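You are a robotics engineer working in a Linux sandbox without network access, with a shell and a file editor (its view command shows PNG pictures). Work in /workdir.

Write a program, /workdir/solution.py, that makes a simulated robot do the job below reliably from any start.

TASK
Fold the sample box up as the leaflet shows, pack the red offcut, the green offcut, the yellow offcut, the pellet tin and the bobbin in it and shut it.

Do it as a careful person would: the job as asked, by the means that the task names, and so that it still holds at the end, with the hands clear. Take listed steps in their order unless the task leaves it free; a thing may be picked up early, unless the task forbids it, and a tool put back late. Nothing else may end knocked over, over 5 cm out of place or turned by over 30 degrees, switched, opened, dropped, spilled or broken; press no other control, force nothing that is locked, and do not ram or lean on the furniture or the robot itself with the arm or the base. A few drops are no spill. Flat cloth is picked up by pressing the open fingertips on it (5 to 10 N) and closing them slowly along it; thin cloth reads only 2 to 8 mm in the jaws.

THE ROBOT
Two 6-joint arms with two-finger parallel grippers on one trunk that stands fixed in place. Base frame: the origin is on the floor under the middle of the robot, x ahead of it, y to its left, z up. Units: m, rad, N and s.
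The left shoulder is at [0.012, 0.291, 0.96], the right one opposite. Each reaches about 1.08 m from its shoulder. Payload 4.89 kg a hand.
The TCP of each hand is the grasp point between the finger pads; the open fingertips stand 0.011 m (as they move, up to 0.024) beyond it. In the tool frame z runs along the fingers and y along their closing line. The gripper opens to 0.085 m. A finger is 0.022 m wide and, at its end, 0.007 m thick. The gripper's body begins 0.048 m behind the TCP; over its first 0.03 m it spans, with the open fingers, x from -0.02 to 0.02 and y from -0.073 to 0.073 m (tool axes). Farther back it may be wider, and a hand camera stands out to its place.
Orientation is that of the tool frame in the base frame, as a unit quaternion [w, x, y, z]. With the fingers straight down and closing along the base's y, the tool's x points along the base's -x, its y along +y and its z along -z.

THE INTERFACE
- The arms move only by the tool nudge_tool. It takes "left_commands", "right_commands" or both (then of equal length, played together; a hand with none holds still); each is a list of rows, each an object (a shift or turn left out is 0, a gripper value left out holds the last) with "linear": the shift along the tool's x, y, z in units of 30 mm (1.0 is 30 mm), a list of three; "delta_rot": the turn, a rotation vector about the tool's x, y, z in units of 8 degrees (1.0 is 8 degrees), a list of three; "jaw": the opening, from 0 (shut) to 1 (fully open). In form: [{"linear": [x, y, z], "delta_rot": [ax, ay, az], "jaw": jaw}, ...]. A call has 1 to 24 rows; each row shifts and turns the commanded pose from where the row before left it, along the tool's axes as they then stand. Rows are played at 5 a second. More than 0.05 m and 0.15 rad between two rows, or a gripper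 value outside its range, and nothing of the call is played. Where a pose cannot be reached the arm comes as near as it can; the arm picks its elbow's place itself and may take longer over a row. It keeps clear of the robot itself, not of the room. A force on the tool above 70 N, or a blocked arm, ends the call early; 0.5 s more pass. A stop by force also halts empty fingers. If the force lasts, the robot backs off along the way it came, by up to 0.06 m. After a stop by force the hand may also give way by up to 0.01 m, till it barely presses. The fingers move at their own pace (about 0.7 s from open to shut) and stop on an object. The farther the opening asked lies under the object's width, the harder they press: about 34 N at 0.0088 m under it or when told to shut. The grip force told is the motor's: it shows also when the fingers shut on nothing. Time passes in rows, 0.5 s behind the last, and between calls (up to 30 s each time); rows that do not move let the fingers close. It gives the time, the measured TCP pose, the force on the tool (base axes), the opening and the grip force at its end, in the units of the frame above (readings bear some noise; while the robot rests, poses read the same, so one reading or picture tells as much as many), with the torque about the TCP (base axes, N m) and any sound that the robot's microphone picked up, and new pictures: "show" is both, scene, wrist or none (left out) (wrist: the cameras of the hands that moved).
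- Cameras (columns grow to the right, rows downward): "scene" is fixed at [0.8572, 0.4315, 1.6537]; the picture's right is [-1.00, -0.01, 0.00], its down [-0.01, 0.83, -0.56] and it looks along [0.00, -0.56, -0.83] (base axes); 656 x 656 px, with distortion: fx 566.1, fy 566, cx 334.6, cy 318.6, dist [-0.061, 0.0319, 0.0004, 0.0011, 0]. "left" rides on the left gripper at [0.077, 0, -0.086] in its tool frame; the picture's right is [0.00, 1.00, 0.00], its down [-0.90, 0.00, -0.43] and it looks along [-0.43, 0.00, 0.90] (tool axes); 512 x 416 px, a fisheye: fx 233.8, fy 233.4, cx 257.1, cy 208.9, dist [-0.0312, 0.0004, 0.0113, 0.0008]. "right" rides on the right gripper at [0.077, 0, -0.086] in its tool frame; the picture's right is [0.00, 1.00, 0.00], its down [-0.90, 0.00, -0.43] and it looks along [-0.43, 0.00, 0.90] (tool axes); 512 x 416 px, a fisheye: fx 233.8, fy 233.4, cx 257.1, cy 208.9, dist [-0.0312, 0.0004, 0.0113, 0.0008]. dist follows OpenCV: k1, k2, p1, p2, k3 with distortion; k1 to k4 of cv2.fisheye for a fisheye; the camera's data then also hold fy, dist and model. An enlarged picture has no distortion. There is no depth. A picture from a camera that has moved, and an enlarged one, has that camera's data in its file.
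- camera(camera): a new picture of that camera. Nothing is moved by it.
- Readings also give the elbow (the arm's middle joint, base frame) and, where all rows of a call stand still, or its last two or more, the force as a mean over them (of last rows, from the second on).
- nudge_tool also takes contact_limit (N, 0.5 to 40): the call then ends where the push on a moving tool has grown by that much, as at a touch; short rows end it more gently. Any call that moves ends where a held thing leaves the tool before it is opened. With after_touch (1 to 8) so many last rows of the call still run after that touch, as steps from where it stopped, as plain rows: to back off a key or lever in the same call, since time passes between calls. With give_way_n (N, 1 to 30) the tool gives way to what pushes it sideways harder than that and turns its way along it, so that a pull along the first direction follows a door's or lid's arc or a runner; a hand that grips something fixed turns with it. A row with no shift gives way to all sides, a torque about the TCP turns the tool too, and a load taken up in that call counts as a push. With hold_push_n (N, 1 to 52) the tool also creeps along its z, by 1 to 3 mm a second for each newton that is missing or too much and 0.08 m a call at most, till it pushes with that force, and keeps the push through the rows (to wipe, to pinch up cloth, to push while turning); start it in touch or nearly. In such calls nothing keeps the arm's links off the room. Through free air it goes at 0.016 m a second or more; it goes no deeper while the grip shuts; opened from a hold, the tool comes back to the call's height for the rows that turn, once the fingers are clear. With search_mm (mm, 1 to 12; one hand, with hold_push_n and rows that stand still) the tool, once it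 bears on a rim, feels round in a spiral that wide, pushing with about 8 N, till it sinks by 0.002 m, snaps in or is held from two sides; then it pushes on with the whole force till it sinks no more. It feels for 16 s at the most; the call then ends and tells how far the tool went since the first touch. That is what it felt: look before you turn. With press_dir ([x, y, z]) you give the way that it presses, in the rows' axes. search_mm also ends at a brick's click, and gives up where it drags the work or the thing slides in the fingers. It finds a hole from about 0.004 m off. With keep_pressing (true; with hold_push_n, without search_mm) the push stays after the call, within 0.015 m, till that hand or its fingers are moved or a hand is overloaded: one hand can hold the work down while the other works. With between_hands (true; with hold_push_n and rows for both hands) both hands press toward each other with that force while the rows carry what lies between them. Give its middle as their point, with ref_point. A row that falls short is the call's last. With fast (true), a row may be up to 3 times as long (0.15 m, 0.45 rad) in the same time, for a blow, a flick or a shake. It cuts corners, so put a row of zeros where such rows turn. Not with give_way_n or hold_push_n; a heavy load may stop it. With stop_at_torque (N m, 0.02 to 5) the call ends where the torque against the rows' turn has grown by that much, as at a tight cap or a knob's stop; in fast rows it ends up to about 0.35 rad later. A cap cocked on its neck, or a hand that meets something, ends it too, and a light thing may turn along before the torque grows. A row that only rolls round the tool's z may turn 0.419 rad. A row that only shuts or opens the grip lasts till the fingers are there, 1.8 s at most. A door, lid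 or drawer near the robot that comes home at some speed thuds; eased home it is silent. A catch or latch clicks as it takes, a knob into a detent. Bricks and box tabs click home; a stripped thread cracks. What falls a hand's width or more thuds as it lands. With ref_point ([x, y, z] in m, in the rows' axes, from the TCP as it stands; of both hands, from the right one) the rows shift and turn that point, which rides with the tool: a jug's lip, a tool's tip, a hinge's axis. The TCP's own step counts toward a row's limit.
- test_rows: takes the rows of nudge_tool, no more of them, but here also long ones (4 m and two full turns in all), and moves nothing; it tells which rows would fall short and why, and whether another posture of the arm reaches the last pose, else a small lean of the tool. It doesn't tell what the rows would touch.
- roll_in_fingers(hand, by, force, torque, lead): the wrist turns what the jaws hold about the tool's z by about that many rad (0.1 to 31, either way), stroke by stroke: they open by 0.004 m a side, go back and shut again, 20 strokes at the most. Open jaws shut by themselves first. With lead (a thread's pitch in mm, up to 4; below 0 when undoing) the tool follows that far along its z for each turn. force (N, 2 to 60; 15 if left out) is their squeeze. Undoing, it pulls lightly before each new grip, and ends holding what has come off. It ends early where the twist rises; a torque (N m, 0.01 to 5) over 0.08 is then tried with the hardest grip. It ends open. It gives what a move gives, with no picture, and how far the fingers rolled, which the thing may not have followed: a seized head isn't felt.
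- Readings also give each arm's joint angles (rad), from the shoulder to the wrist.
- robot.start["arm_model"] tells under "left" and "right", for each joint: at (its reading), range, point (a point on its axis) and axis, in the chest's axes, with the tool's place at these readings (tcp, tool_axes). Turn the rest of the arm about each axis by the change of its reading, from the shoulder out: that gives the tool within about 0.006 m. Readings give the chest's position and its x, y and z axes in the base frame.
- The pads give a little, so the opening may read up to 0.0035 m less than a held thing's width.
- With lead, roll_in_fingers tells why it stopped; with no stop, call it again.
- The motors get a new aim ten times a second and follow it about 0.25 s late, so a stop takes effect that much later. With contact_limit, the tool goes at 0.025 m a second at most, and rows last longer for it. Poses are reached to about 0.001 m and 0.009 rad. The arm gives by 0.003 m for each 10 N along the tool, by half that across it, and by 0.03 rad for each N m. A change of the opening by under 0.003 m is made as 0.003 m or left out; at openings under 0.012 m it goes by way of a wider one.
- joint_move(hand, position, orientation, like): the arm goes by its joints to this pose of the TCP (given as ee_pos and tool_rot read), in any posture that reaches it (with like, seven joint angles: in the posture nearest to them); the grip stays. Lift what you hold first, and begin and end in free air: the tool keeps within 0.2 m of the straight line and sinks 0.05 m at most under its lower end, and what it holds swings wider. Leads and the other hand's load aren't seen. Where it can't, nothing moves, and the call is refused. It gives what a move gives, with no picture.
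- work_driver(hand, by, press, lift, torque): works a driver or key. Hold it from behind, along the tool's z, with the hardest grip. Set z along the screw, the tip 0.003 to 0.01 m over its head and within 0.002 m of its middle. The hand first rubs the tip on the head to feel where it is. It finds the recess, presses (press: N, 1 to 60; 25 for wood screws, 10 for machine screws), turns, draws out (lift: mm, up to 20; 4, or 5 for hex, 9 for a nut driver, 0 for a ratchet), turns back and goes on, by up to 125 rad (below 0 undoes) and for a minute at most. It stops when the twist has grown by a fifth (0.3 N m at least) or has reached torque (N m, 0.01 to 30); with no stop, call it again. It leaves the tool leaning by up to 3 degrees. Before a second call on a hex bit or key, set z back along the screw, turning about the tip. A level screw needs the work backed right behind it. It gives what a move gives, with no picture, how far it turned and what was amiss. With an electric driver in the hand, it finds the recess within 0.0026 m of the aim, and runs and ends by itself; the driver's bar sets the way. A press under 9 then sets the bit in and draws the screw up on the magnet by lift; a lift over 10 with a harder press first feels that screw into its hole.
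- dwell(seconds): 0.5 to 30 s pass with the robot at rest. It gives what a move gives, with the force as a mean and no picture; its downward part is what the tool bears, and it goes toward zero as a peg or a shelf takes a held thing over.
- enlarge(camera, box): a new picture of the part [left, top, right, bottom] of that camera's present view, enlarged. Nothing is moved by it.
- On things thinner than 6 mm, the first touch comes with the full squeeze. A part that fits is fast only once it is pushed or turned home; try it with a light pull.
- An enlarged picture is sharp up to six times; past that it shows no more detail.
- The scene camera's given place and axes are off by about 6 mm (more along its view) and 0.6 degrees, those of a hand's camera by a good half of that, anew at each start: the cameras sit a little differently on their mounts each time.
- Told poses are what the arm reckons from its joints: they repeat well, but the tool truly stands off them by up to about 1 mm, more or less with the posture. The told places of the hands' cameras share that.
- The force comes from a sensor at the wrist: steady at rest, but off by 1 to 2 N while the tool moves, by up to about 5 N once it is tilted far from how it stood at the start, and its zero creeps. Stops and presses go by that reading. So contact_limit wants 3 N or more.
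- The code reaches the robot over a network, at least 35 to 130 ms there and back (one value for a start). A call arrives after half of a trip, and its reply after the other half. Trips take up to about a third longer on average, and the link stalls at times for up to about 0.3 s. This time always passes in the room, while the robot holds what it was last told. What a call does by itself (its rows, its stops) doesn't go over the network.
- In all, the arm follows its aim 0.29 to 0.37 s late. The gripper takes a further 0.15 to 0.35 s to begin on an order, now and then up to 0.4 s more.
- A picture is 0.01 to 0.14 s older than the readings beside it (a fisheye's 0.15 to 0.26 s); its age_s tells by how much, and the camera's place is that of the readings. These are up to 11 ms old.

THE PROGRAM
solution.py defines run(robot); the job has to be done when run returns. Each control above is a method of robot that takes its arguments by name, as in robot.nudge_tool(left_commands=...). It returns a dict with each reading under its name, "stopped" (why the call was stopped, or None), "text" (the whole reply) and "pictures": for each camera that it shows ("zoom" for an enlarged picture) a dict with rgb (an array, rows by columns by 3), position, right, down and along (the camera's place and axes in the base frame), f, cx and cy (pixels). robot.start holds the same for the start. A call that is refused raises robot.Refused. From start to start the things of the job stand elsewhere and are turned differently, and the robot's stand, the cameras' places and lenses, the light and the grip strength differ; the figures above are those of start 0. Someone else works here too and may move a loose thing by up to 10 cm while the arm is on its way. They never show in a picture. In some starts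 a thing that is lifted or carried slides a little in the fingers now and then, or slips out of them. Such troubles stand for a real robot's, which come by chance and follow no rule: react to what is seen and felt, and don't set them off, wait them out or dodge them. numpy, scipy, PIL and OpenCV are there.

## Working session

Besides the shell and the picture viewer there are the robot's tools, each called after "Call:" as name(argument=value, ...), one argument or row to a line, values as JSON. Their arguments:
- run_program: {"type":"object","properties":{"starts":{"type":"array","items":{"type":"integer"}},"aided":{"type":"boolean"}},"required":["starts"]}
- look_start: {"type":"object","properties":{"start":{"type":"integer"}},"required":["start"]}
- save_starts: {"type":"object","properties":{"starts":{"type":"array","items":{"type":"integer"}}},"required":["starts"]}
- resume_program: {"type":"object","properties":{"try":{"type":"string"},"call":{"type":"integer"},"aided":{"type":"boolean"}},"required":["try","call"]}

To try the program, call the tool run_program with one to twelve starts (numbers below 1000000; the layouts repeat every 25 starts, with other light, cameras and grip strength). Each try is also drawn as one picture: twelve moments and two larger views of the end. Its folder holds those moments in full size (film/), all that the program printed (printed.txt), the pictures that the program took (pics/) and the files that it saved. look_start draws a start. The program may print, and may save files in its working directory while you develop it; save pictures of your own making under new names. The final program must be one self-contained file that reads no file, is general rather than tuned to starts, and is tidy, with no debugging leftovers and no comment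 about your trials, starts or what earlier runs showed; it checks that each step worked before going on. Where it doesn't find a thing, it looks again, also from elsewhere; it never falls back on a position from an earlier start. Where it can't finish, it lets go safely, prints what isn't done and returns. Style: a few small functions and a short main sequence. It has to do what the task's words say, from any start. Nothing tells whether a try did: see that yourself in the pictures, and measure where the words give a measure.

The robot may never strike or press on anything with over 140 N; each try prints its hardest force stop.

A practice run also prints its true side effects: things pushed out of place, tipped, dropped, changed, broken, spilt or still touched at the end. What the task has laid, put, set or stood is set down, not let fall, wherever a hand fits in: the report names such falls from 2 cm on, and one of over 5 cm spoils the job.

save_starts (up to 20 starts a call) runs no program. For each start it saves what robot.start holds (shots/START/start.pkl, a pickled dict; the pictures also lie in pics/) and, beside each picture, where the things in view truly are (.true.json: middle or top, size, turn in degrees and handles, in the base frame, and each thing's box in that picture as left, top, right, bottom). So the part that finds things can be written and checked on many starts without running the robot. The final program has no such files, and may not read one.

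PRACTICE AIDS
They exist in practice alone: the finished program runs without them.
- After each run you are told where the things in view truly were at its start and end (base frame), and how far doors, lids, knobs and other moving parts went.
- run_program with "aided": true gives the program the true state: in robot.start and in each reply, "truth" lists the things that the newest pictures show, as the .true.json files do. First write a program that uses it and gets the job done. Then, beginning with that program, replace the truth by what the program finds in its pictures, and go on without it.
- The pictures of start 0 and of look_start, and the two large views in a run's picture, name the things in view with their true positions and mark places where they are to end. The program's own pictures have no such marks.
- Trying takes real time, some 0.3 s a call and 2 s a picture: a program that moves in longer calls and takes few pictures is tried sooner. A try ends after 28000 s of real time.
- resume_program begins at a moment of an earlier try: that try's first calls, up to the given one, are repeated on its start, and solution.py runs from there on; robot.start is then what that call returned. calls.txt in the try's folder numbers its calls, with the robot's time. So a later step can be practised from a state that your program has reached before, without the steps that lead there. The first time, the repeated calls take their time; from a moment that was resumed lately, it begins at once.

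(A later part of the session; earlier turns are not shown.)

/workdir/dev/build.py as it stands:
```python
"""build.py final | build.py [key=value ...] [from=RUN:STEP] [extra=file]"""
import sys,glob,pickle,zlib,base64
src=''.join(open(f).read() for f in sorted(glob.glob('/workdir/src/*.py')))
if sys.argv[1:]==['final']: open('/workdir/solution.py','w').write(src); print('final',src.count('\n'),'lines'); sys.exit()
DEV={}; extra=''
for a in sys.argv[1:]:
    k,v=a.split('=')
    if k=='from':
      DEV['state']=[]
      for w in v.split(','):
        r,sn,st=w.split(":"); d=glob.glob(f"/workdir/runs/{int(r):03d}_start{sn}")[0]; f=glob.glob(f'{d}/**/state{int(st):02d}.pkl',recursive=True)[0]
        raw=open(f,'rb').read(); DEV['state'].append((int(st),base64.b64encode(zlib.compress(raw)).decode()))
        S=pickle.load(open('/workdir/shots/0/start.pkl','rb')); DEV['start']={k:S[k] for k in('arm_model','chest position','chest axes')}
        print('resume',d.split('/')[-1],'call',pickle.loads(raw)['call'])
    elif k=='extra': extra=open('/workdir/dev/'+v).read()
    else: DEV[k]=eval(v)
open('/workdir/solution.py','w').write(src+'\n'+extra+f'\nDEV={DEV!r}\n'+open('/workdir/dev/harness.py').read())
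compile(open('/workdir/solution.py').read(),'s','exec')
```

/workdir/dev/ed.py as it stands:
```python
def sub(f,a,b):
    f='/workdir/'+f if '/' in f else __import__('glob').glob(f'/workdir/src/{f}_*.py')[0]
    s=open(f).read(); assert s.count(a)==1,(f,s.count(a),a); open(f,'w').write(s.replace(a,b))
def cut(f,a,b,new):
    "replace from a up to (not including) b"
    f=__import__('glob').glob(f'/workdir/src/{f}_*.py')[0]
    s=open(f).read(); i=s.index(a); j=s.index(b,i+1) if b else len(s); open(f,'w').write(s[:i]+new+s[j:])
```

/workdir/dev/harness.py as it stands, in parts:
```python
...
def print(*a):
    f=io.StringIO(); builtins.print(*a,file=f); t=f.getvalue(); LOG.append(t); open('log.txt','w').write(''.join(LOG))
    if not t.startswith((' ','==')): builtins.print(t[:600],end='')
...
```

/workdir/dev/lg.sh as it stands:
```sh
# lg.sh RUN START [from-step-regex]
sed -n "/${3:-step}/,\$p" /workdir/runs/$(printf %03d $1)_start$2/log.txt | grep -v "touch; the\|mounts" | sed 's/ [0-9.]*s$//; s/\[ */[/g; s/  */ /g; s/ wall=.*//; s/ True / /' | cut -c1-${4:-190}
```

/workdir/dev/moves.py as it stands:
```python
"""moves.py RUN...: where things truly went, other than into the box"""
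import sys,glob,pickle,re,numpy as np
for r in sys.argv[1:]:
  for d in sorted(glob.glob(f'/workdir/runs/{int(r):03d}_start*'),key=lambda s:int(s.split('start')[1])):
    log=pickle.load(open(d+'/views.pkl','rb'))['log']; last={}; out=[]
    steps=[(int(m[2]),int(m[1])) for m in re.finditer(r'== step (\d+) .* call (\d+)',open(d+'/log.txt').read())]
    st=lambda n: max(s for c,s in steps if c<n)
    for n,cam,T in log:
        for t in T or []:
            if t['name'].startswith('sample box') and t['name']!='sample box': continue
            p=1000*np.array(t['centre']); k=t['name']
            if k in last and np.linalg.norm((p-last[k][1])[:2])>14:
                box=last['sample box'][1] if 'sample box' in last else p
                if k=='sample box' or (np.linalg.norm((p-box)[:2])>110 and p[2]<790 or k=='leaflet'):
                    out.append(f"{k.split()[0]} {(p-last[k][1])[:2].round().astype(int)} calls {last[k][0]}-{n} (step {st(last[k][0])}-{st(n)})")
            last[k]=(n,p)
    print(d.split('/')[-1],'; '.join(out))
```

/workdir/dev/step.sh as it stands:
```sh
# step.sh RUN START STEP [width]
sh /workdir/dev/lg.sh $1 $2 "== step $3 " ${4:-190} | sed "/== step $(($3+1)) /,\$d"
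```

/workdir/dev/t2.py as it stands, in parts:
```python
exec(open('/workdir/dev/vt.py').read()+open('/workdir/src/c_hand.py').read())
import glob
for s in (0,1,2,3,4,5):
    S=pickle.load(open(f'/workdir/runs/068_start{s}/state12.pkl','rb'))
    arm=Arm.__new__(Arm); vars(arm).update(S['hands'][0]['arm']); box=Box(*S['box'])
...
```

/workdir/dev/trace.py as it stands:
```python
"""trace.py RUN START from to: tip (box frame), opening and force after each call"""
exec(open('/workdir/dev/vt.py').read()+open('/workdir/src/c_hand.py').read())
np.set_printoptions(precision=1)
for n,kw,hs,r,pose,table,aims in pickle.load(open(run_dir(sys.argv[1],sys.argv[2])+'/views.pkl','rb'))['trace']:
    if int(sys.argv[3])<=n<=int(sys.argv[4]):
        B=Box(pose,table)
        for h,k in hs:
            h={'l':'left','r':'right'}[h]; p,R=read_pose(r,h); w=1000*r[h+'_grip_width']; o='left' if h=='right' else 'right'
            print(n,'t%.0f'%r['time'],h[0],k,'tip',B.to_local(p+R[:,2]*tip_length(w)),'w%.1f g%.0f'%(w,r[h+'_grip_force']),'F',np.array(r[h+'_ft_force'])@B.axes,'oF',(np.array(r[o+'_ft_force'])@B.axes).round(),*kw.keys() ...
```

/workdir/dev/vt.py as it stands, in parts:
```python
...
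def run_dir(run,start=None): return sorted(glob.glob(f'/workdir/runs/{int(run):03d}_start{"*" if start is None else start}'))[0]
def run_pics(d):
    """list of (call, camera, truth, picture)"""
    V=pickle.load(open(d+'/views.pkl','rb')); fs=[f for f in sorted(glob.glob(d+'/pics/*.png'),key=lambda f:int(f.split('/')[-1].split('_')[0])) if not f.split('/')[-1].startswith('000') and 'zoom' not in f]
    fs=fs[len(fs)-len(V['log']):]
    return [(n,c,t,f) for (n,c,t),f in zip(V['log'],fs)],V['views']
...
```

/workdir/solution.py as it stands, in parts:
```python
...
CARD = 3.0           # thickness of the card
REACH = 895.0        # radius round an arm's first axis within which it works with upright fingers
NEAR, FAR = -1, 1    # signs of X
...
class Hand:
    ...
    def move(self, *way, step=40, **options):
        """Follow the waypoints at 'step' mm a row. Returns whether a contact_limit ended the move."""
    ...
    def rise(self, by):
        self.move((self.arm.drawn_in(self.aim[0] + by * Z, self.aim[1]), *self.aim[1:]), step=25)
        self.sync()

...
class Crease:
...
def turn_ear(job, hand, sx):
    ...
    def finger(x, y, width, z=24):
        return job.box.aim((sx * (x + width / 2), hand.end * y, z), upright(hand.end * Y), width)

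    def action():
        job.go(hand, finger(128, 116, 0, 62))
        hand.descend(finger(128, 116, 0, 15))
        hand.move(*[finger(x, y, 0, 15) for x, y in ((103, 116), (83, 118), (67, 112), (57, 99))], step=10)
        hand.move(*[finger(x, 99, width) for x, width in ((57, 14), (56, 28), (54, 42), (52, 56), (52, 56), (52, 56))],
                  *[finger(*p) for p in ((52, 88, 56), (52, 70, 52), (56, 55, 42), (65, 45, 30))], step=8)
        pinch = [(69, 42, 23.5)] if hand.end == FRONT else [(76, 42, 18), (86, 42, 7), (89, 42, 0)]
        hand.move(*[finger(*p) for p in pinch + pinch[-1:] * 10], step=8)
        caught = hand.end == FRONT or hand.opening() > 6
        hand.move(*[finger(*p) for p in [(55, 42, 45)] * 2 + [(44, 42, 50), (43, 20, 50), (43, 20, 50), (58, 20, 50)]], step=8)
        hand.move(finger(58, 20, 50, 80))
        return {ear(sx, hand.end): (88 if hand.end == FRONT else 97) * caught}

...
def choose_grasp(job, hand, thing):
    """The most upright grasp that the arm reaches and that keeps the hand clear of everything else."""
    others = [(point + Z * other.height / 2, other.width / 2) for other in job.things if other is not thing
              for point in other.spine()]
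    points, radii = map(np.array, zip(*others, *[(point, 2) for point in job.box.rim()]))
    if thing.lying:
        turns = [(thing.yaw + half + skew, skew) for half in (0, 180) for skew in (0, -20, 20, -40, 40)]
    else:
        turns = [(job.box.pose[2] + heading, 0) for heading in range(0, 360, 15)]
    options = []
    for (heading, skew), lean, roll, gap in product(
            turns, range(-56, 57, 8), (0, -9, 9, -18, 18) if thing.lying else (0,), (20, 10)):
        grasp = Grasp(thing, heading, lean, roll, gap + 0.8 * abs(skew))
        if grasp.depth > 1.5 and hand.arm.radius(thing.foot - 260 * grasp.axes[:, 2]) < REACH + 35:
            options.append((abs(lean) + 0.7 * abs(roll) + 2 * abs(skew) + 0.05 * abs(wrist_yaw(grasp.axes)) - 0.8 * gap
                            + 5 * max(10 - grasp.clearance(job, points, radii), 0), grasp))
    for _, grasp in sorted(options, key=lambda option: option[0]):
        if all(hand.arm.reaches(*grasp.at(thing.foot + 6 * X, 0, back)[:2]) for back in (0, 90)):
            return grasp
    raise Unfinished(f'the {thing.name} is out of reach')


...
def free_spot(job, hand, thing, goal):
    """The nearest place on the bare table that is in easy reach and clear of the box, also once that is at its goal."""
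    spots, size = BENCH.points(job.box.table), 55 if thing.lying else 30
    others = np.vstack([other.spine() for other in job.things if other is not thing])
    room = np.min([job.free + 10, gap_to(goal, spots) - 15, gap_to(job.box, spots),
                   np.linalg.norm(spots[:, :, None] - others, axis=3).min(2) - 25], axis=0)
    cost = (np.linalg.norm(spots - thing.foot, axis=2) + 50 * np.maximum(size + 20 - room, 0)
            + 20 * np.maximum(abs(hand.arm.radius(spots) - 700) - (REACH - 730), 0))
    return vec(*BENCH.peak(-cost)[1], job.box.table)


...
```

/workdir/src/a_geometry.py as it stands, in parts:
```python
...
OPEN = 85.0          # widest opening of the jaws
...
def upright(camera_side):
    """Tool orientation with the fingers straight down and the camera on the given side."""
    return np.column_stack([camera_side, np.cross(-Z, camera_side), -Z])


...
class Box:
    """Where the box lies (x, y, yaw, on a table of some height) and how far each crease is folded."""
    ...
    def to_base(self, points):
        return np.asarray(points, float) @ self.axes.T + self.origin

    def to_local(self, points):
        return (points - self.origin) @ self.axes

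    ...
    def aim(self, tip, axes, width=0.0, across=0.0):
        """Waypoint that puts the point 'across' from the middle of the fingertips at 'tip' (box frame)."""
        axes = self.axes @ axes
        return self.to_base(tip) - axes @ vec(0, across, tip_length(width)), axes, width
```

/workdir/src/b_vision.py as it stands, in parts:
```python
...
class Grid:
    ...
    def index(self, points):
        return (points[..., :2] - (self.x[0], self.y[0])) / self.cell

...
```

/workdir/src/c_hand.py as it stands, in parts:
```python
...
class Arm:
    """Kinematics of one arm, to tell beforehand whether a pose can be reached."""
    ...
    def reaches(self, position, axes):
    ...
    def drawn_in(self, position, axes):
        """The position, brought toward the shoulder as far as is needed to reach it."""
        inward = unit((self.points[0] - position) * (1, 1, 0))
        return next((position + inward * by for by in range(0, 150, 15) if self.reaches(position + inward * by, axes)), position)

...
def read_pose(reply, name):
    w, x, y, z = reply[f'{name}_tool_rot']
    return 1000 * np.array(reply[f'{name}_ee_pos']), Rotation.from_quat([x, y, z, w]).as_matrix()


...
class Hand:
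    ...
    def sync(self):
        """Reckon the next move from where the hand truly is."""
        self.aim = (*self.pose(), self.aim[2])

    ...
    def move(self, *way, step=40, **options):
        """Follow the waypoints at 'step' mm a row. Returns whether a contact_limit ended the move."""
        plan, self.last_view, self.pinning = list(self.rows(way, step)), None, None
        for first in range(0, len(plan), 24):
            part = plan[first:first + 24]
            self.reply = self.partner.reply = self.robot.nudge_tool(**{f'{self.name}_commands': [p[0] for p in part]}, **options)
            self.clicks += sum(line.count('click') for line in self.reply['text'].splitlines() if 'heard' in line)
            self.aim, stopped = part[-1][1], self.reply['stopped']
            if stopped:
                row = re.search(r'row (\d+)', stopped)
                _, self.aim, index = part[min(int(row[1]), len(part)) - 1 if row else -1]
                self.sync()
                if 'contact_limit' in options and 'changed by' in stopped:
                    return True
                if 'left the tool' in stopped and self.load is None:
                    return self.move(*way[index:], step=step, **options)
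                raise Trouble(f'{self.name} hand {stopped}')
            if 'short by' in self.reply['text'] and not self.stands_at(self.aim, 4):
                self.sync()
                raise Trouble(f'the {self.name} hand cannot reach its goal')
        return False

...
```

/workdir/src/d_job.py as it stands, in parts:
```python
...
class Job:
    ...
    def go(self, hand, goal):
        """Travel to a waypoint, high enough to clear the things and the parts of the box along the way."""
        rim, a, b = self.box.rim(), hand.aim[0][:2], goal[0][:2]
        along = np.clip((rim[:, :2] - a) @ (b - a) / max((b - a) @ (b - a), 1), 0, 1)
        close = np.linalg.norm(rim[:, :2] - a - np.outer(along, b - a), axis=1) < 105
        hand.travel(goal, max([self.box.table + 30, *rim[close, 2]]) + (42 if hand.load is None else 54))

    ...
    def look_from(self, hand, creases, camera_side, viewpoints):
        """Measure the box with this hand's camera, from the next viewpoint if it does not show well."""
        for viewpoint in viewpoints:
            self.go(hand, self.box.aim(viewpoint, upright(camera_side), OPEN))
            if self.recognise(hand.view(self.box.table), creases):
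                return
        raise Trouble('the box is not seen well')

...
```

Call:
run_program(
  starts=[25,26,27,28,29,30],
  aided=true,
)

```text
start 25: the program ran to its end; ended at 719 s after 325 calls; force stops 0; side effects: none; picture: runs/081_start25/film.png
truly, at the start (base frame, m): sample box middle [0.822, -0.17, 0.741], turned 11.0 degrees; red offcut middle [0.888, -0.499, 0.752], turned -105.0 degrees; sample box inside top [0.822, -0.168, 0.743], turned 11.0 degrees; green offcut middle [0.738, -0.536, 0.752], turned 127.0 degrees; yellow offcut middle [0.955, -0.389, 0.752], turned -10.0 degrees; pellet tin middle [1.047, -0.397, 0.755], turned 80.0 degrees; bobbin middle [0.948, 0.23, 0.755], turned 84.0 degrees; sample box left lid wing middle [0.677, 0.015, 0.741], turned to 0.0 degrees (shut 90.0, open 0.0); sample box lid flap middle [0.762, 0.128, 0.741], turned to 0.0 degrees (shut 90.0, open 0.0); sample box left back ear middle [0.688, -0.089, 0.741], turned to 0.0 degrees (shut 90.0, open 0.0); sample box lid middle [0.781, 0.033, 0.741], turned to -0.0 degrees (shut 90.0, open 0.0); sample box back wall middle [0.801, -0.066, 0.741], turned to -0.0 degrees (shut 90.0, open 0.0); sample box left front ear middle [0.73, -0.298, 0.741], turned to -0.0 degrees (shut 90.0, open 0.0); sample box right lid wing middle [0.884, 0.057, 0.741], turned to 0.0 degrees (shut 90.0, open 0.0); sample box left side middle [0.708, -0.193, 0.741], turned to 0.0 degrees (shut 90.0, open 0.0)
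truly, at the end (base frame, m): sample box middle [0.776, -0.045, 0.741], turned 1.0 degrees; red offcut middle [0.75, 0.0, 0.755], turned -178.0 degrees; sample box inside top [0.776, -0.044, 0.743], turned 1.0 degrees; green offcut middle [0.751, -0.039, 0.755], turned -177.0 degrees; yellow offcut middle [0.75, -0.081, 0.755], turned 0.0 degrees; pellet tin middle [0.828, -0.078, 0.758], turned 80.0 degrees; bobbin middle [0.829, -0.015, 0.758], turned 99.0 degrees; sample box wall top middle [0.777, -0.124, 0.79], turned to 93.4 degrees (shut 90.0, open 0.0); sample box right lid wing middle [0.858, 0.132, 0.831], turned to 99.2 degrees (shut 90.0, open 0.0); sample box right side middle [0.868, -0.044, 0.766], turned to 89.6 degrees (shut 90.0, open 0.0); sample box right back ear middle [0.839, 0.03, 0.766], turned to 96.6 degrees (shut 90.0, open 0.0); sample box lid middle [0.774, 0.139, 0.814], turned to -0.4 degrees (shut 90.0, open 0.0); sample box inner wall middle [0.777, -0.12, 0.766], turned to 85.8 degrees (shut 90.0, open 0.0); sample box front wall middle [0.777, -0.127, 0.766], turned to 89.4 degrees (shut 90.0, open 0.0); sample box back wall middle [0.775, 0.056, 0.756], turned to 35.3 degrees (shut 90.0, open 0.0); sample box lid flap middle [0.773, 0.2, 0.877], turned to 61.1 degrees (shut 90.0, open 0.0)
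truly, parts that move: sample box left lid wing turns from 90 (shut) to 0 (open) degrees: 0 at the start, 0 to 172 on the way, 99.2 at the end; sample box lid flap turns from 90 (shut) to 0 (open) degrees: 0 at the start, 0 to 109.5 on the way, 61.1 at the end; sample box left back ear turns from 90 (shut) to 0 (open) degrees: 0 at the start, -6.8 to 172.1 on the way, 97 at the end; sample box lid turns from 90 (shut) to 0 (open) degrees: -0 at the start, -0.7 to 0.2 on the way, -0.4 at the end; sample box back wall turns from 90 (shut) to 0 (open) degrees: -0 at the start, -0 to 90.8 on the way, 35.3 at the end; sample box left front ear turns from 90 (shut) to 0 (open) degrees: -0 at the start, -6.8 to 161.2 on the way, 89.6 at the end; sample box right lid wing turns from 90 (shut) to 0 (open) degrees: 0 at the start, 0 to 172 on the way, 99.2 at the end; sample box left side turns from 90 (shut) to 0 (open) degrees: 0 at the start, 0 to 137.9 on the way, 89.6 at the end
packing the pellet tin: right hand stopped in row 7 (right hand): the held thing left the tool; the commanded pose is now the measured one
shutting the lid: the left hand cannot reach its goal
shutting the lid: the left hand cannot reach its goal
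shutting the lid: the left hand cannot reach its goal
Stopped, as shutting the lid did not succeed. Not done: shutting the box.
end step 23 t=719 wall=1451

start 26: the program ran to its end; ended at 702 s after 333 calls; force stops 0; side effects: none; picture: runs/081_start26/film.png
truly, at the start (base frame, m): sample box middle [0.829, -0.008, 0.741], turned -3.0 degrees; red offcut middle [0.706, -0.338, 0.752], turned -75.0 degrees; sample box inside top [0.829, -0.006, 0.743], turned -3.0 degrees; green offcut middle [0.985, -0.192, 0.752], turned -164.0 degrees; yellow offcut middle [1.027, -0.373, 0.752], turned 110.0 degrees; pellet tin middle [0.928, -0.323, 0.755], turned 16.0 degrees; bobbin middle [0.738, 0.343, 0.755], turned 169.0 degrees; sample box left lid wing middle [0.736, 0.208, 0.741], turned to 0.0 degrees (shut 90.0, open 0.0); sample box left back ear middle [0.72, 0.104, 0.741], turned to 0.0 degrees (shut 90.0, open 0.0); sample box lid middle [0.841, 0.199, 0.741], turned to 0.0 degrees (shut 90.0, open 0.0); sample box lid flap middle [0.847, 0.295, 0.741], turned to 0.0 degrees (shut 90.0, open 0.0); sample box back wall middle [0.835, 0.098, 0.741], turned to -0.0 degrees (shut 90.0, open 0.0); sample box left side middle [0.713, -0.001, 0.741], turned to 0.0 degrees (shut 90.0, open 0.0); sample box inner wall middle [0.82, -0.169, 0.741], turned to 0.0 degrees (shut 90.0, open 0.0); sample box right lid wing middle [0.947, 0.196, 0.741], turned to 0.0 degrees (shut 90.0, open 0.0); sample box left front ear middle [0.707, -0.108, 0.741], turned to -0.0 degrees (shut 90.0, open 0.0)
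truly, at the end (base frame, m): sample box middle [0.76, -0.038, 0.741], turned 1.0 degrees; sample box inside top [0.76, -0.037, 0.743], turned 1.0 degrees; sample box lid middle [0.76, -0.032, 0.788], turned to 93.6 degrees (shut 90.0, open 0.0); sample box wall top middle [0.761, -0.117, 0.79], turned to 93.5 degrees (shut 90.0, open 0.0); sample box right side middle [0.852, -0.038, 0.766], turned to 89.6 degrees (shut 90.0, open 0.0); sample box back wall middle [0.76, 0.044, 0.766], turned to 88.6 degrees (shut 90.0, open 0.0); sample box lid flap middle [0.761, -0.109, 0.764], turned to 86.2 degrees (shut 90.0, open 0.0); sample box inner wall middle [0.761, -0.113, 0.766], turned to 85.7 degrees (shut 90.0, open 0.0); sample box front wall middle [0.761, -0.12, 0.766], turned to 89.4 degrees (shut 90.0, open 0.0); sample box left side middle [0.669, -0.039, 0.766], turned to 89.7 degrees (shut 90.0, open 0.0); leaflet middle [1.191, -0.02, 0.873], turned -98.0 degrees
truly, parts that move: sample box left lid wing turns from 90 (shut) to 0 (open) degrees: 0 at the start, 0 to 172 on the way, 98.5 at the end; sample box left back ear turns from 90 (shut) to 0 (open) degrees: 0 at the start, -3.8 to 172.1 on the way, 94 at the end; sample box lid turns from 90 (shut) to 0 (open) degrees: 0 at the start, -0.6 to 93.6 on the way, 93.6 at the end; sample box lid flap turns from 90 (shut) to 0 (open) degrees: 0 at the start, 0 to 105.8 on the way, 86.2 at the end; sample box back wall turns from 90 (shut) to 0 (open) degrees: -0 at the start, -0 to 90.7 on the way, 88.6 at the end; sample box left side turns from 90 (shut) to 0 (open) degrees: 0 at the start, 0 to 136.4 on the way, 89.7 at the end; sample box inner wall turns from 90 (shut) to 0 (open) degrees: 0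 at the start, 0 to 109.5 on the way, 85.7 at the end; sample box right lid wing turns from 90 (shut) to 0 (open) degrees: 0 at the start, 0 to 172 on the way, 98.5 at the end
making room: the bobbin is not in the fingers
The box is folded, packed and shut.
end step 23 t=702 wall=1508

start 27: the program ran to its end; ended at 723 s after 330 calls; force stops 0; side effects: none; picture: runs/081_start27/film.png
truly, at the start (base frame, m): sample box middle [0.788, 0.026, 0.741], turned -15.0 degrees; red offcut middle [0.945, -0.212, 0.752], turned -83.0 degrees; sample box inside top [0.789, 0.027, 0.743], turned -15.0 degrees; green offcut middle [1.026, -0.245, 0.752], turned -93.0 degrees; yellow offcut middle [0.676, -0.388, 0.752], turned -93.0 degrees; pellet tin middle [0.754, -0.354, 0.755], turned 151.0 degrees; bobbin middle [0.743, 0.525, 0.755], turned 64.0 degrees; sample box left back ear middle [0.704, 0.158, 0.741], turned to 0.0 degrees (shut 90.0, open 0.0); sample box left side middle [0.676, 0.056, 0.741], turned to 0.0 degrees (shut 90.0, open 0.0); sample box left lid wing middle [0.742, 0.257, 0.741], turned to 0.0 degrees (shut 90.0, open 0.0); sample box inner wall middle [0.746, -0.13, 0.741], turned to 0.0 degrees (shut 90.0, open 0.0); sample box left front ear middle [0.648, -0.047, 0.741], turned to -0.0 degrees (shut 90.0, open 0.0); sample box wall top middle [0.753, -0.104, 0.741], turned to -0.0 degrees (shut 90.0, open 0.0); sample box back wall middle [0.816, 0.128, 0.741], turned to -0.0 degrees (shut 90.0, open 0.0); sample box lid middle [0.843, 0.226, 0.741], turned to 0.0 degrees (shut 90.0, open 0.0); sample box front wall middle [0.76, -0.077, 0.741], turned to -0.0 degrees (shut 90.0, open 0.0)
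truly, at the end (base frame, m): sample box middle [0.707, 0.036, 0.741], turned -2.0 degrees; sample box inside top [0.707, 0.038, 0.743], turned -2.0 degrees; sample box lid middle [0.707, 0.042, 0.787], turned to 93.6 degrees (shut 90.0, open 0.0); sample box wall top middle [0.704, -0.043, 0.79], turned to 94.4 degrees (shut 90.0, open 0.0); sample box right side middle [0.798, 0.033, 0.766], turned to 89.7 degrees (shut 90.0, open 0.0); sample box back wall middle [0.709, 0.118, 0.766], turned to 88.8 degrees (shut 90.0, open 0.0); sample box inner wall middle [0.705, -0.039, 0.766], turned to 84.7 degrees (shut 90.0, open 0.0); sample box lid flap middle [0.705, -0.035, 0.764], turned to 86.3 degrees (shut 90.0, open 0.0); sample box front wall middle [0.704, -0.046, 0.766], turned to 89.4 degrees (shut 90.0, open 0.0); sample box left lid wing middle [0.623, 0.042, 0.768], turned to 99.0 degrees (shut 90.0, open 0.0); sample box left side middle [0.615, 0.039, 0.766], turned to 89.7 degrees (shut 90.0, open 0.0); leaflet middle [1.124, 0.2, 0.873], turned -82.0 degrees
truly, parts that move: sample box left back ear turns from 90 (shut) to 0 (open) degrees: 0 at the start, -3.4 to 172.1 on the way, 94.2 at the end; sample box left side turns from 90 (shut) to 0 (open) degrees: 0 at the start, 0 to 136.2 on the way, 89.7 at the end; sample box left lid wing turns from 90 (shut) to 0 (open) degrees: 0 at the start, 0 to 172 on the way, 99 at the end; sample box inner wall turns from 90 (shut) to 0 (open) degrees: 0 at the start, 0 to 108.6 on the way, 84.7 at the end; sample box left front ear turns from 90 (shut) to 0 (open) degrees: -0 at the start, -3.4 to 157.7 on the way, 89.6 at the end; sample box wall top turns from 90 (shut) to 0 (open) degrees: -0 at the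 start, -0 to 97.6 on the way, 94.4 at the end; sample box back wall turns from 90 (shut) to 0 (open) degrees: -0 at the start, -0 to 90.7 on the way, 88.8 at the end; sample box lid turns from 90 (shut) to 0 (open) degrees: 0 at the start, -0.6 to 93.6 on the way, 93.6 at the end
packing the bobbin: the bobbin is not in the fingers
The box is folded, packed and shut.
end step 23 t=723 wall=1553

start 28: the program ran to its end; ended at 723 s after 340 calls; force stops 0; side effects: none; picture: runs/081_start28/film.png
truly, at the start (base frame, m): sample box middle [0.793, -0.043, 0.741], turned 27.0 degrees; red offcut middle [0.863, -0.269, 0.752], turned -174.0 degrees; sample box inside top [0.792, -0.042, 0.743], turned 27.0 degrees; green offcut middle [0.747, -0.351, 0.752], turned 155.0 degrees; yellow offcut middle [1.001, -0.229, 0.752], turned 126.0 degrees; pellet tin middle [0.971, -0.328, 0.755], turned -123.0 degrees; bobbin middle [0.832, 0.447, 0.755], turned 151.0 degrees; sample box lid flap middle [0.656, 0.228, 0.741], turned to 0.0 degrees (shut 90.0, open 0.0); sample box left lid wing middle [0.604, 0.097, 0.741], turned to 0.0 degrees (shut 90.0, open 0.0); sample box lid middle [0.7, 0.142, 0.741], turned to -0.0 degrees (shut 90.0, open 0.0); sample box right lid wing middle [0.793, 0.192, 0.741], turned to 0.0 degrees (shut 90.0, open 0.0); sample box left back ear middle [0.641, -0.001, 0.741], turned to 0.0 degrees (shut 90.0, open 0.0); sample box back wall middle [0.745, 0.052, 0.741], turned to -0.0 degrees (shut 90.0, open 0.0); sample box left front ear middle [0.737, -0.191, 0.741], turned to -0.0 degrees (shut 90.0, open 0.0); sample box right back ear middle [0.849, 0.103, 0.741], turned to 0.0 degrees (shut 90.0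, open 0.0); sample box left side middle [0.689, -0.095, 0.741], turned to 0.0 degrees (shut 90.0, open 0.0)
truly, at the end (base frame, m): sample box middle [0.755, -0.043, 0.741], turned 2.0 degrees; sample box inside top [0.755, -0.041, 0.743], turned 2.0 degrees; sample box lid middle [0.755, -0.037, 0.788], turned to 93.4 degrees (shut 90.0, open 0.0); sample box right lid wing middle [0.839, -0.037, 0.769], turned to 98.8 degrees (shut 90.0, open 0.0); sample box wall top middle [0.757, -0.121, 0.79], turned to 91.7 degrees (shut 90.0, open 0.0); sample box right side middle [0.847, -0.04, 0.766], turned to 89.6 degrees (shut 90.0, open 0.0); sample box back wall middle [0.752, 0.039, 0.766], turned to 88.5 degrees (shut 90.0, open 0.0); sample box inner wall middle [0.757, -0.118, 0.766], turned to 87.4 degrees (shut 90.0, open 0.0); sample box front wall middle [0.757, -0.125, 0.766], turned to 89.4 degrees (shut 90.0, open 0.0); sample box left lid wing middle [0.671, -0.042, 0.769], turned to 98.8 degrees (shut 90.0, open 0.0); sample box left side middle [0.663, -0.046, 0.766], turned to 89.6 degrees (shut 90.0, open 0.0); leaflet middle [1.121, 0.179, 0.873], turned -85.0 degrees
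truly, parts that move: sample box lid flap turns from 90 (shut) to 0 (open) degrees: 0 at the start, 0 to 105.3 on the way, 86.4 at the end; sample box left lid wing turns from 90 (shut) to 0 (open) degrees: 0 at the start, 0 to 172 on the way, 98.8 at the end; sample box lid turns from 90 (shut) to 0 (open) degrees: -0 at the start, -0.6 to 93.4 on the way, 93.4 at the end; sample box right lid wing turns from 90 (shut) to 0 (open) degrees: 0 at the start, 0 to 172 on the way, 98.8 at the end; sample box left back ear turns from 90 (shut) to 0 (open) degrees: 0 at the start, -5.4 to 172.1 on the way, 94.8 at the end; sample box back wall turns from 90 (shut) to 0 (open) degrees: -0 at the start, -0 to 90.7 on the way, 88.5 at the end; sample box left front ear turns from 90 (shut) to 0 (open) degrees: -0 at the start, -5.4 to 156.7 on the way, 89.6 at the end; sample box right back ear turns from 90 (shut) to 0 (open) degrees: 0 at the start, -4.3 to 172.1 on the way, 94.5 at the end
packing the bobbin: the bobbin is not in the fingers
The box is folded, packed and shut.
end step 23 t=723 wall=1576

start 29: the program ran to its end; ended at 813 s after 368 calls; force stops 0; side effects: none; picture: runs/081_start29/film.png
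truly, at the start (base frame, m): sample box middle [0.789, 0.085, 0.741], turned 14.0 degrees; red offcut middle [0.843, -0.242, 0.752], turned -67.0 degrees; sample box inside top [0.789, 0.087, 0.743], turned 14.0 degrees; green offcut middle [0.635, -0.114, 0.752], turned 84.0 degrees; yellow offcut middle [0.747, -0.262, 0.752], turned 76.0 degrees; pellet tin middle [0.945, -0.186, 0.755], turned 21.0 degrees; bobbin middle [0.752, 0.514, 0.755], turned -49.0 degrees; sample box left lid wing middle [0.634, 0.263, 0.741], turned to 0.0 degrees (shut 90.0, open 0.0); sample box lid middle [0.738, 0.286, 0.741], turned to 0.0 degrees (shut 90.0, open 0.0); sample box lid flap middle [0.714, 0.38, 0.741], turned to 0.0 degrees (shut 90.0, open 0.0); sample box left back ear middle [0.651, 0.159, 0.741], turned to 0.0 degrees (shut 90.0, open 0.0); sample box back wall middle [0.763, 0.188, 0.741], turned to -0.0 degrees (shut 90.0, open 0.0); sample box right lid wing middle [0.839, 0.316, 0.741], turned to 0.0 degrees (shut 90.0, open 0.0); sample box left side middle [0.677, 0.056, 0.741], turned to 0.0 degrees (shut 90.0, open 0.0); sample box right back ear middle [0.875, 0.217, 0.741], turned to 0.0 degrees (shut 90.0, open 0.0); sample box left front ear middle [0.704, -0.048, 0.741], turned to -0.0 degrees (shut 90.0, open 0.0)
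truly, at the end (base frame, m): sample box middle [0.715, 0.033, 0.741], turned 1.0 degrees; sample box inside top [0.715, 0.034, 0.743], turned 1.0 degrees; sample box lid middle [0.715, 0.039, 0.787], turned to 93.6 degrees (shut 90.0, open 0.0); sample box wall top middle [0.717, -0.046, 0.79], turned to 94.6 degrees (shut 90.0, open 0.0); sample box right side middle [0.807, 0.034, 0.766], turned to 89.7 degrees (shut 90.0, open 0.0); sample box back wall middle [0.714, 0.115, 0.766], turned to 88.7 degrees (shut 90.0, open 0.0); sample box inner wall middle [0.717, -0.042, 0.766], turned to 84.6 degrees (shut 90.0, open 0.0); sample box front wall middle [0.717, -0.049, 0.766], turned to 89.4 degrees (shut 90.0, open 0.0); sample box left lid wing middle [0.631, 0.035, 0.769], turned to 99.0 degrees (shut 90.0, open 0.0); sample box left side middle [0.624, 0.031, 0.766], turned to 89.7 degrees (shut 90.0, open 0.0); leaflet middle [1.152, 0.143, 0.873], turned -99.0 degrees
truly, parts that move: sample box left lid wing turns from 90 (shut) to 0 (open) degrees: 0 at the start, 0 to 172 on the way, 99 at the end; sample box lid turns from 90 (shut) to 0 (open) degrees: 0 at the start, -0.6 to 93.6 on the way, 93.6 at the end; sample box lid flap turns from 90 (shut) to 0 (open) degrees: 0 at the start, 0 to 106.3 on the way, 86.3 at the end; sample box left back ear turns from 90 (shut) to 0 (open) degrees: 0 at the start, -6.6 to 172 on the way, 95 at the end; sample box back wall turns from 90 (shut) to 0 (open) degrees: -0 at the start, -0 to 90.8 on the way, 88.7 at the end; sample box right lid wing turns from 90 (shut) to 0 (open) degrees: 0 at the start, 0 to 172 on the way, 99.1 at the end; sample box left side turns from 90 (shut) to 0 (open) degrees: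 0 at the start, 0 to 137.7 on the way, 89.7 at the end; sample box right back ear turns from 90 (shut) to 0 (open) degrees: 0 at the start, -4.2 to 172 on the way, 95 at the end
rolling in the front wall: the inner wall has not rolled in
The box is folded, packed and shut.
end step 23 t=813 wall=1608

start 30: the program ran to its end; ended at 728 s after 329 calls; force stops 0; side effects: none; picture: runs/081_start30/film.png
truly, at the start (base frame, m): sample box middle [0.796, -0.042, 0.741], turned 15.0 degrees; red offcut middle [0.629, -0.299, 0.752], turned -78.0 degrees; sample box inside top [0.795, -0.04, 0.743], turned 15.0 degrees; green offcut middle [0.846, -0.312, 0.752], turned 55.0 degrees; yellow offcut middle [0.978, -0.264, 0.752], turned -22.0 degrees; pellet tin middle [0.982, -0.388, 0.755], turned -44.0 degrees; bobbin middle [0.806, 0.379, 0.755], turned -71.0 degrees; sample box left lid wing middle [0.64, 0.135, 0.741], turned to 0.0 degrees (shut 90.0, open 0.0); sample box left back ear middle [0.657, 0.031, 0.741], turned to 0.0 degrees (shut 90.0, open 0.0); sample box lid flap middle [0.719, 0.252, 0.741], turned to 0.0 degrees (shut 90.0, open 0.0); sample box lid middle [0.744, 0.159, 0.741], turned to 0.0 degrees (shut 90.0, open 0.0); sample box back wall middle [0.769, 0.061, 0.741], turned to -0.0 degrees (shut 90.0, open 0.0); sample box left front ear middle [0.71, -0.175, 0.741], turned to -0.0 degrees (shut 90.0, open 0.0); sample box left side middle [0.683, -0.071, 0.741], turned to 0.0 degrees (shut 90.0, open 0.0); sample box right lid wing middle [0.845, 0.188, 0.741], turned to 0.0 degrees (shut 90.0, open 0.0)
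truly, at the end (base frame, m): sample box middle [0.708, -0.033, 0.741], turned 3.0 degrees; sample box inside top [0.708, -0.031, 0.743], turned 3.0 degrees; sample box lid middle [0.708, -0.027, 0.788], turned to 93.9 degrees (shut 90.0, open 0.0); sample box wall top middle [0.711, -0.112, 0.79], turned to 92.1 degrees (shut 90.0, open 0.0); sample box right side middle [0.799, -0.029, 0.766], turned to 89.6 degrees (shut 90.0, open 0.0); sample box back wall middle [0.704, 0.049, 0.766], turned to 88.2 degrees (shut 90.0, open 0.0); sample box lid flap middle [0.711, -0.104, 0.765], turned to 85.9 degrees (shut 90.0, open 0.0); sample box inner wall middle [0.711, -0.108, 0.766], turned to 87.1 degrees (shut 90.0, open 0.0); sample box front wall middle [0.711, -0.115, 0.766], turned to 89.4 degrees (shut 90.0, open 0.0); sample box left lid wing middle [0.624, -0.033, 0.769], turned to 99.0 degrees (shut 90.0, open 0.0); sample box left side middle [0.616, -0.037, 0.766], turned to 89.6 degrees (shut 90.0, open 0.0)
truly, parts that move: sample box left lid wing turns from 90 (shut) to 0 (open) degrees: 0 at the start, 0 to 172 on the way, 99 at the end; sample box left back ear turns from 90 (shut) to 0 (open) degrees: 0 at the start, -5.9 to 172 on the way, 91.3 at the end; sample box lid flap turns from 90 (shut) to 0 (open) degrees: 0 at the start, 0 to 106.5 on the way, 85.9 at the end; sample box lid turns from 90 (shut) to 0 (open) degrees: 0 at the start, -0.6 to 93.9 on the way, 93.9 at the end; sample box back wall turns from 90 (shut) to 0 (open) degrees: -0 at the start, -0 to 90.7 on the way, 88.2 at the end; sample box left front ear turns from 90 (shut) to 0 (open) degrees: -0 at the start, -5.9 to 155.8 on the way, 89.6 at the end; sample box left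 side turns from 90 (shut) to 0 (open) degrees: 0 at the start, 0 to 137.4 on the way, 89.6 at the end; sample box right lid wing turns from 90 (shut) to 0 (open) degrees: 0 at the start, 0 to 172 on the way, 98.9 at the end
The box is folded, packed and shut.
end step 23 t=728 wall=1559
```

```bash
cd /workdir; sh dev/step.sh 81 25 22 170 | head -7; python3 dev/trace.py 81 25 312 318; python3 dev/moves.py 81 | sed 's/sample [^;]*;\? \?//g'; sh dev/step.sh 81 26 2 120 | tail -12 | head -9;  sh dev/step.sh 81 29 10 150; a=$(grep "== step 10" runs/081_start29/log.txt | sed 's/.*call \([0-9]*\).*/\1/'); python3 dev/trace.py 81 29 $((a+11)) $((a+20)) | cut -c1-100
```

```text
== step 22 shutting the lid call 322 t=714
 [323] >> left hand out of reach, approached as far as the arm can: row 4 (row 4: joint 3 at its end (1 is at the shoulder); short by 0.021 m and 0.0 rad)
shutting the lid: the left hand cannot reach its goal
 [324] >> left hand out of reach, approached as far as the arm can: row 1 (row 1: joint 3 at its end (1 is at the shoulder); short by 0.017 m and 0.0 rad)
shutting the lid: the left hand cannot reach its goal
 [325] >> left hand out of reach, approached as far as the arm can: row 1 (row 1: joint 3 at its end (1 is at the shoulder); short by 0.016 m and 0.0 rad)
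shutting the lid: the left hand cannot reach its goal
312 t696 l 10 tip [172.5 274.9  15.3] w66.0 g0 F [ 0.5  1.5 -0.6] oF [-2.  0.  0.] contact_limit 
313 t699 l 2 tip [173.  274.8  11. ] w45.2 g35 F [ 0.7  1.7 -0.6] oF [-2.  0.  0.] 
314 t700 l 3 tip [170.7 275.   35.2] w45.2 g36 F [ 1.   1.8 -2.6] oF [-2.  0.  0.] 
315 t704 l 16 tip [-20.9   0.3 111.6] w45.2 g36 F [ 0.4  1.5 -1.8] oF [-2.  0.  1.] 
317 t706 l 5 tip [52.5 32.5 50.3] w45.2 g36 F [ 0.4  1.7 -2.5] oF [-2.  0.  1.] 
318 t709 l 10 tip [53.  31.8 14. ] w45.2 g36 F [ 0.5  1.6 -2.5] oF [-2.  0.  1.] contact_limit STOP
081_start25 pellet [-164  -27] calls 275-285 (step 20-20); pellet [-36  56] calls 285-293 (step 20-20)
081_start26 bobbin [77 26] calls 31-39 (step 2-2); 
081_start27 bobbin [ 15 -74] calls 289-296 (step 21-21)
081_start28 bobbin [50 67] calls 300-307 (step 21-21)
081_start29 green [  17 -117] calls 29-40 (step 2-2); 
081_start30 
 red offcut 0.78 [708.1 -340.4 739.7] -75 err [2.1 -2.4] 0
 red offcut 0.93 [706.7 -338.6 739.7] -75 err [0.7 -0.6] -0
 green offcut 0.92 [987.6 -195. 739.7] 17 err [2.6 -3. ] 1
 green offcut 0.88 [984.2 -191.5 739.7] 16 err [-0.8 0.5] -0
 yellow offcut 0.23 [1030. -375.4 739.7] -68 err [3. -2.4] 2
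 yellow offcut 0.83 [1028.1 -372.7 739.7] -70 err [1.1 0.3] 0
 pellet tin 0.84 [929.5 -328.4 739.7] 0 err [1.5 -5.4] 
 pellet tin 0.93 [928. -323.2 739.7] 0 err [0. -0.2] 
 bobbin 0.95 [812.2 367.9 739.7] 0 err [-2.8 -1.1] 
== step 10 rolling in the front wall call 158 t=356
 [162] look l [711.4 41.6 1.1] err [-0.3 -0.6 -0.1] mis 0.001 (172, 0.99) fw=42 wt=19 iw=0/1 ns=80/79 nfe=88/88 nbe=97/98 fs=79/78 ffe=89/87 fbe=99/97
 [167] look r [713.1 42.7 1.2] err [1.3 0.5 -0.1] mis 0.000 (128, 0.94) fw=43/44 wt=22/19 ns=93/92 nfe=88 nbe=97/98 fs=91/92 ffe=89 fbe=99/98
 [172] stop: stopped in row 3 (left hand): the held thing left the tool; the commanded pose is now the 
rolling in the front wall: the inner wall has not rolled in
 [183] look l [713.3 39.5 0.6] err [0. -0.7 -0. ] mis 0.000 (190, 0.95) fw=49 wt=58 iw=62/48 ns=81/79 nfe=88/88 nbe=96/97 fs=80/79 ffe=89/87 fbe=99/97
 [188] look r [714.6 41.4 0.6] err [1.1 1.3 -0.2] mis 0.000 (115, 0.91) fw=50/52 wt=50/54 iw=55/48 ns=93/92 nfe=88 nbe=96/97 fs=90/92 ffe=89 fbe=99/97
169 t380 r 2 tip [   0.  -186.4   55.2] w60.5 g0 F [-0.7 -0.3  0. ] oF [-0.  0.  9.] 
170 t386 r 23 tip [  0.9 -72.   50.9] w51.5 g1 F [-0.3 -2.9  4.9] oF [-0. -0.  8.] 
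171 t388 r 5 tip [  0.8 -63.8  38.5] w50.0 g3 F [-2.6  1.1  9.1] oF [ 0. -0.  8.] 
172 t390 l 4 tip [-0.8 73.7 87.8] w70.6 g0 F [ 0.4 -0.1  0. ] oF [-2. -1.  5.] STOP
173 t391 l 2 tip [  1.1  73.7 129.7] w70.6 g0 F [ 0.1 -0.2  0.1] oF [-1. -1.  4.] 
174 t394 r 9 tip [  1.8 -67.2   9.4] w33.1 g3 F [ 1.  -1.1  4. ] oF [ 0. -0. -0.] 
175 t397 r 7 tip [  0.6 -76.4   9.4] w22.3 g16 F [0. 0. 0.] oF [-0. -0. -0.] 
176 t399 r 7 tip [  1.1 -76.6   9.2] w18.7 g16 F [-0.1  0.4 -0.2] oF [-0. -0.  0.] 
177 t401 r 7 tip [  1.1 -76.6   9.4] w17.6 g20 F [-0.6 -0.4 -0.2] oF [-0. -0. -0.] 
178 t403 r 2 tip [  0.9 -76.5  22. ] w85.0 g0 F [-0.5  0.  -0.9] oF [-0. -0.  0.] 
```

```bash
cd /workdir; python3 - <<'E'
exec(open('/workdir/dev/ed.py').read())
sub('c',"""                self.sync()
                if 'contact_limit' in options""","""                self.sync()
                self.partner.sync()
                if 'contact_limit' in options""")
sub('d',"""            self.go(hand, self.box.aim(viewpoint, upright(camera_side), OPEN))
""","""            position, axes, _ = self.box.aim(viewpoint, upright(camera_side), OPEN)
            self.go(hand, (hand.arm.drawn_in(position, axes), axes, OPEN))
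""")
E
cat > dev/t3.py <<'E'
exec(open('/workdir/dev/vt.py').read()+open('/workdir/src/c_hand.py').read())
import re
d=run_dir(81,26); S=pickle.load(open(d+'/state12.pkl','rb')); arms=[]
for h in S['hands']:
    a=Arm.__new__(Arm); vars(a).update(h['arm']); arms.append(a)
steps=[(int(m[2]),int(m[1])) for m in re.finditer(r'== step (\d+) .* call (\d+)',open(d+'/log.txt').read())]
seen=set()
for n,kw,hs,r,pose,table,aims in pickle.load(open(d+'/views.pkl','rb'))['trace']:
    st=max(s for c,s in steps if c<n)
    if st<3 or 17<=st<=20: continue
    for h,k in hs:
        i='lr'.index(h); B=Box(pose,table); p,R=read_pose(r,('left','right')[i]); lp,lR=B.to_local(p),B.axes.T@R
        def ok(x):
            C=Box((x,-45,1),table); return arms[i].reaches(C.to_base(lp),C.axes@lR)
        if not ok(800):
            m=next((x for x in range(795,700,-5) if ok(x)),0); key=(st,h,tuple((lp/15).round()))
            if key not in seen: print(f'{st}{h}{lp.round().astype(int)}:{m}',end=' '); seen.add(key)
E
python3 dev/t3.py; echo; grep -h "table" runs/081_start*/log.txt | sed 's/.*table/table/' | tr '\n' ' '; grep "look" runs/081_start25/log.txt | sed -n '4,7p' | cut -c1-60
```

```text
4r[106 -25  53]:785 4r[107 -24  21]:785 7l[128 116  86]:780 7l[128 116  39]:790 7l[89 42 47]:790 7l[82 20 45]:785 7l[ 82  20 100]:775 22l[ 49  19 272]:760 
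table 739.1 edge 688.0 table 739.7 edge 636.0 table 739.7 edge 588.0 table 739.7 edge 636.0 table 740.0 edge 592.0 table 739.8 edge 588.0   [38] look r True [766.5 -43.6   0.8] err [-0.   0.9 -0.3] 
  [41] look l True [766.4 -45.2   0.9] err [-0.1 -1.  -0.1] 
  [46] look r True [767.8 -44.4   0.7] err [ 0.3  0.2 -0.3] 
  [56] look r True [771.2 -43.8   1.3] err [-0.1  0.7 -0.2] 
```

```bash
cd /workdir; python3 - <<'E'
exec(open('/workdir/dev/ed.py').read())
sub('a',"REACH = 895.0 ","REACH = 888.0 ")
sub('f',"< REACH + 35:","< REACH + 42:")
sub('f',"(REACH - 730)","(REACH - 723)")
sub('e',"        hand.move(finger(58, 20, 50, 80))\n","        hand.rise(56)\n")
E
python3 dev/build.py final; python3 -c "import ast;ast.parse(open('solution.py').read())"; cp solution.py dev/keep/final_v1.py
```

```text
final 1379 lines
```

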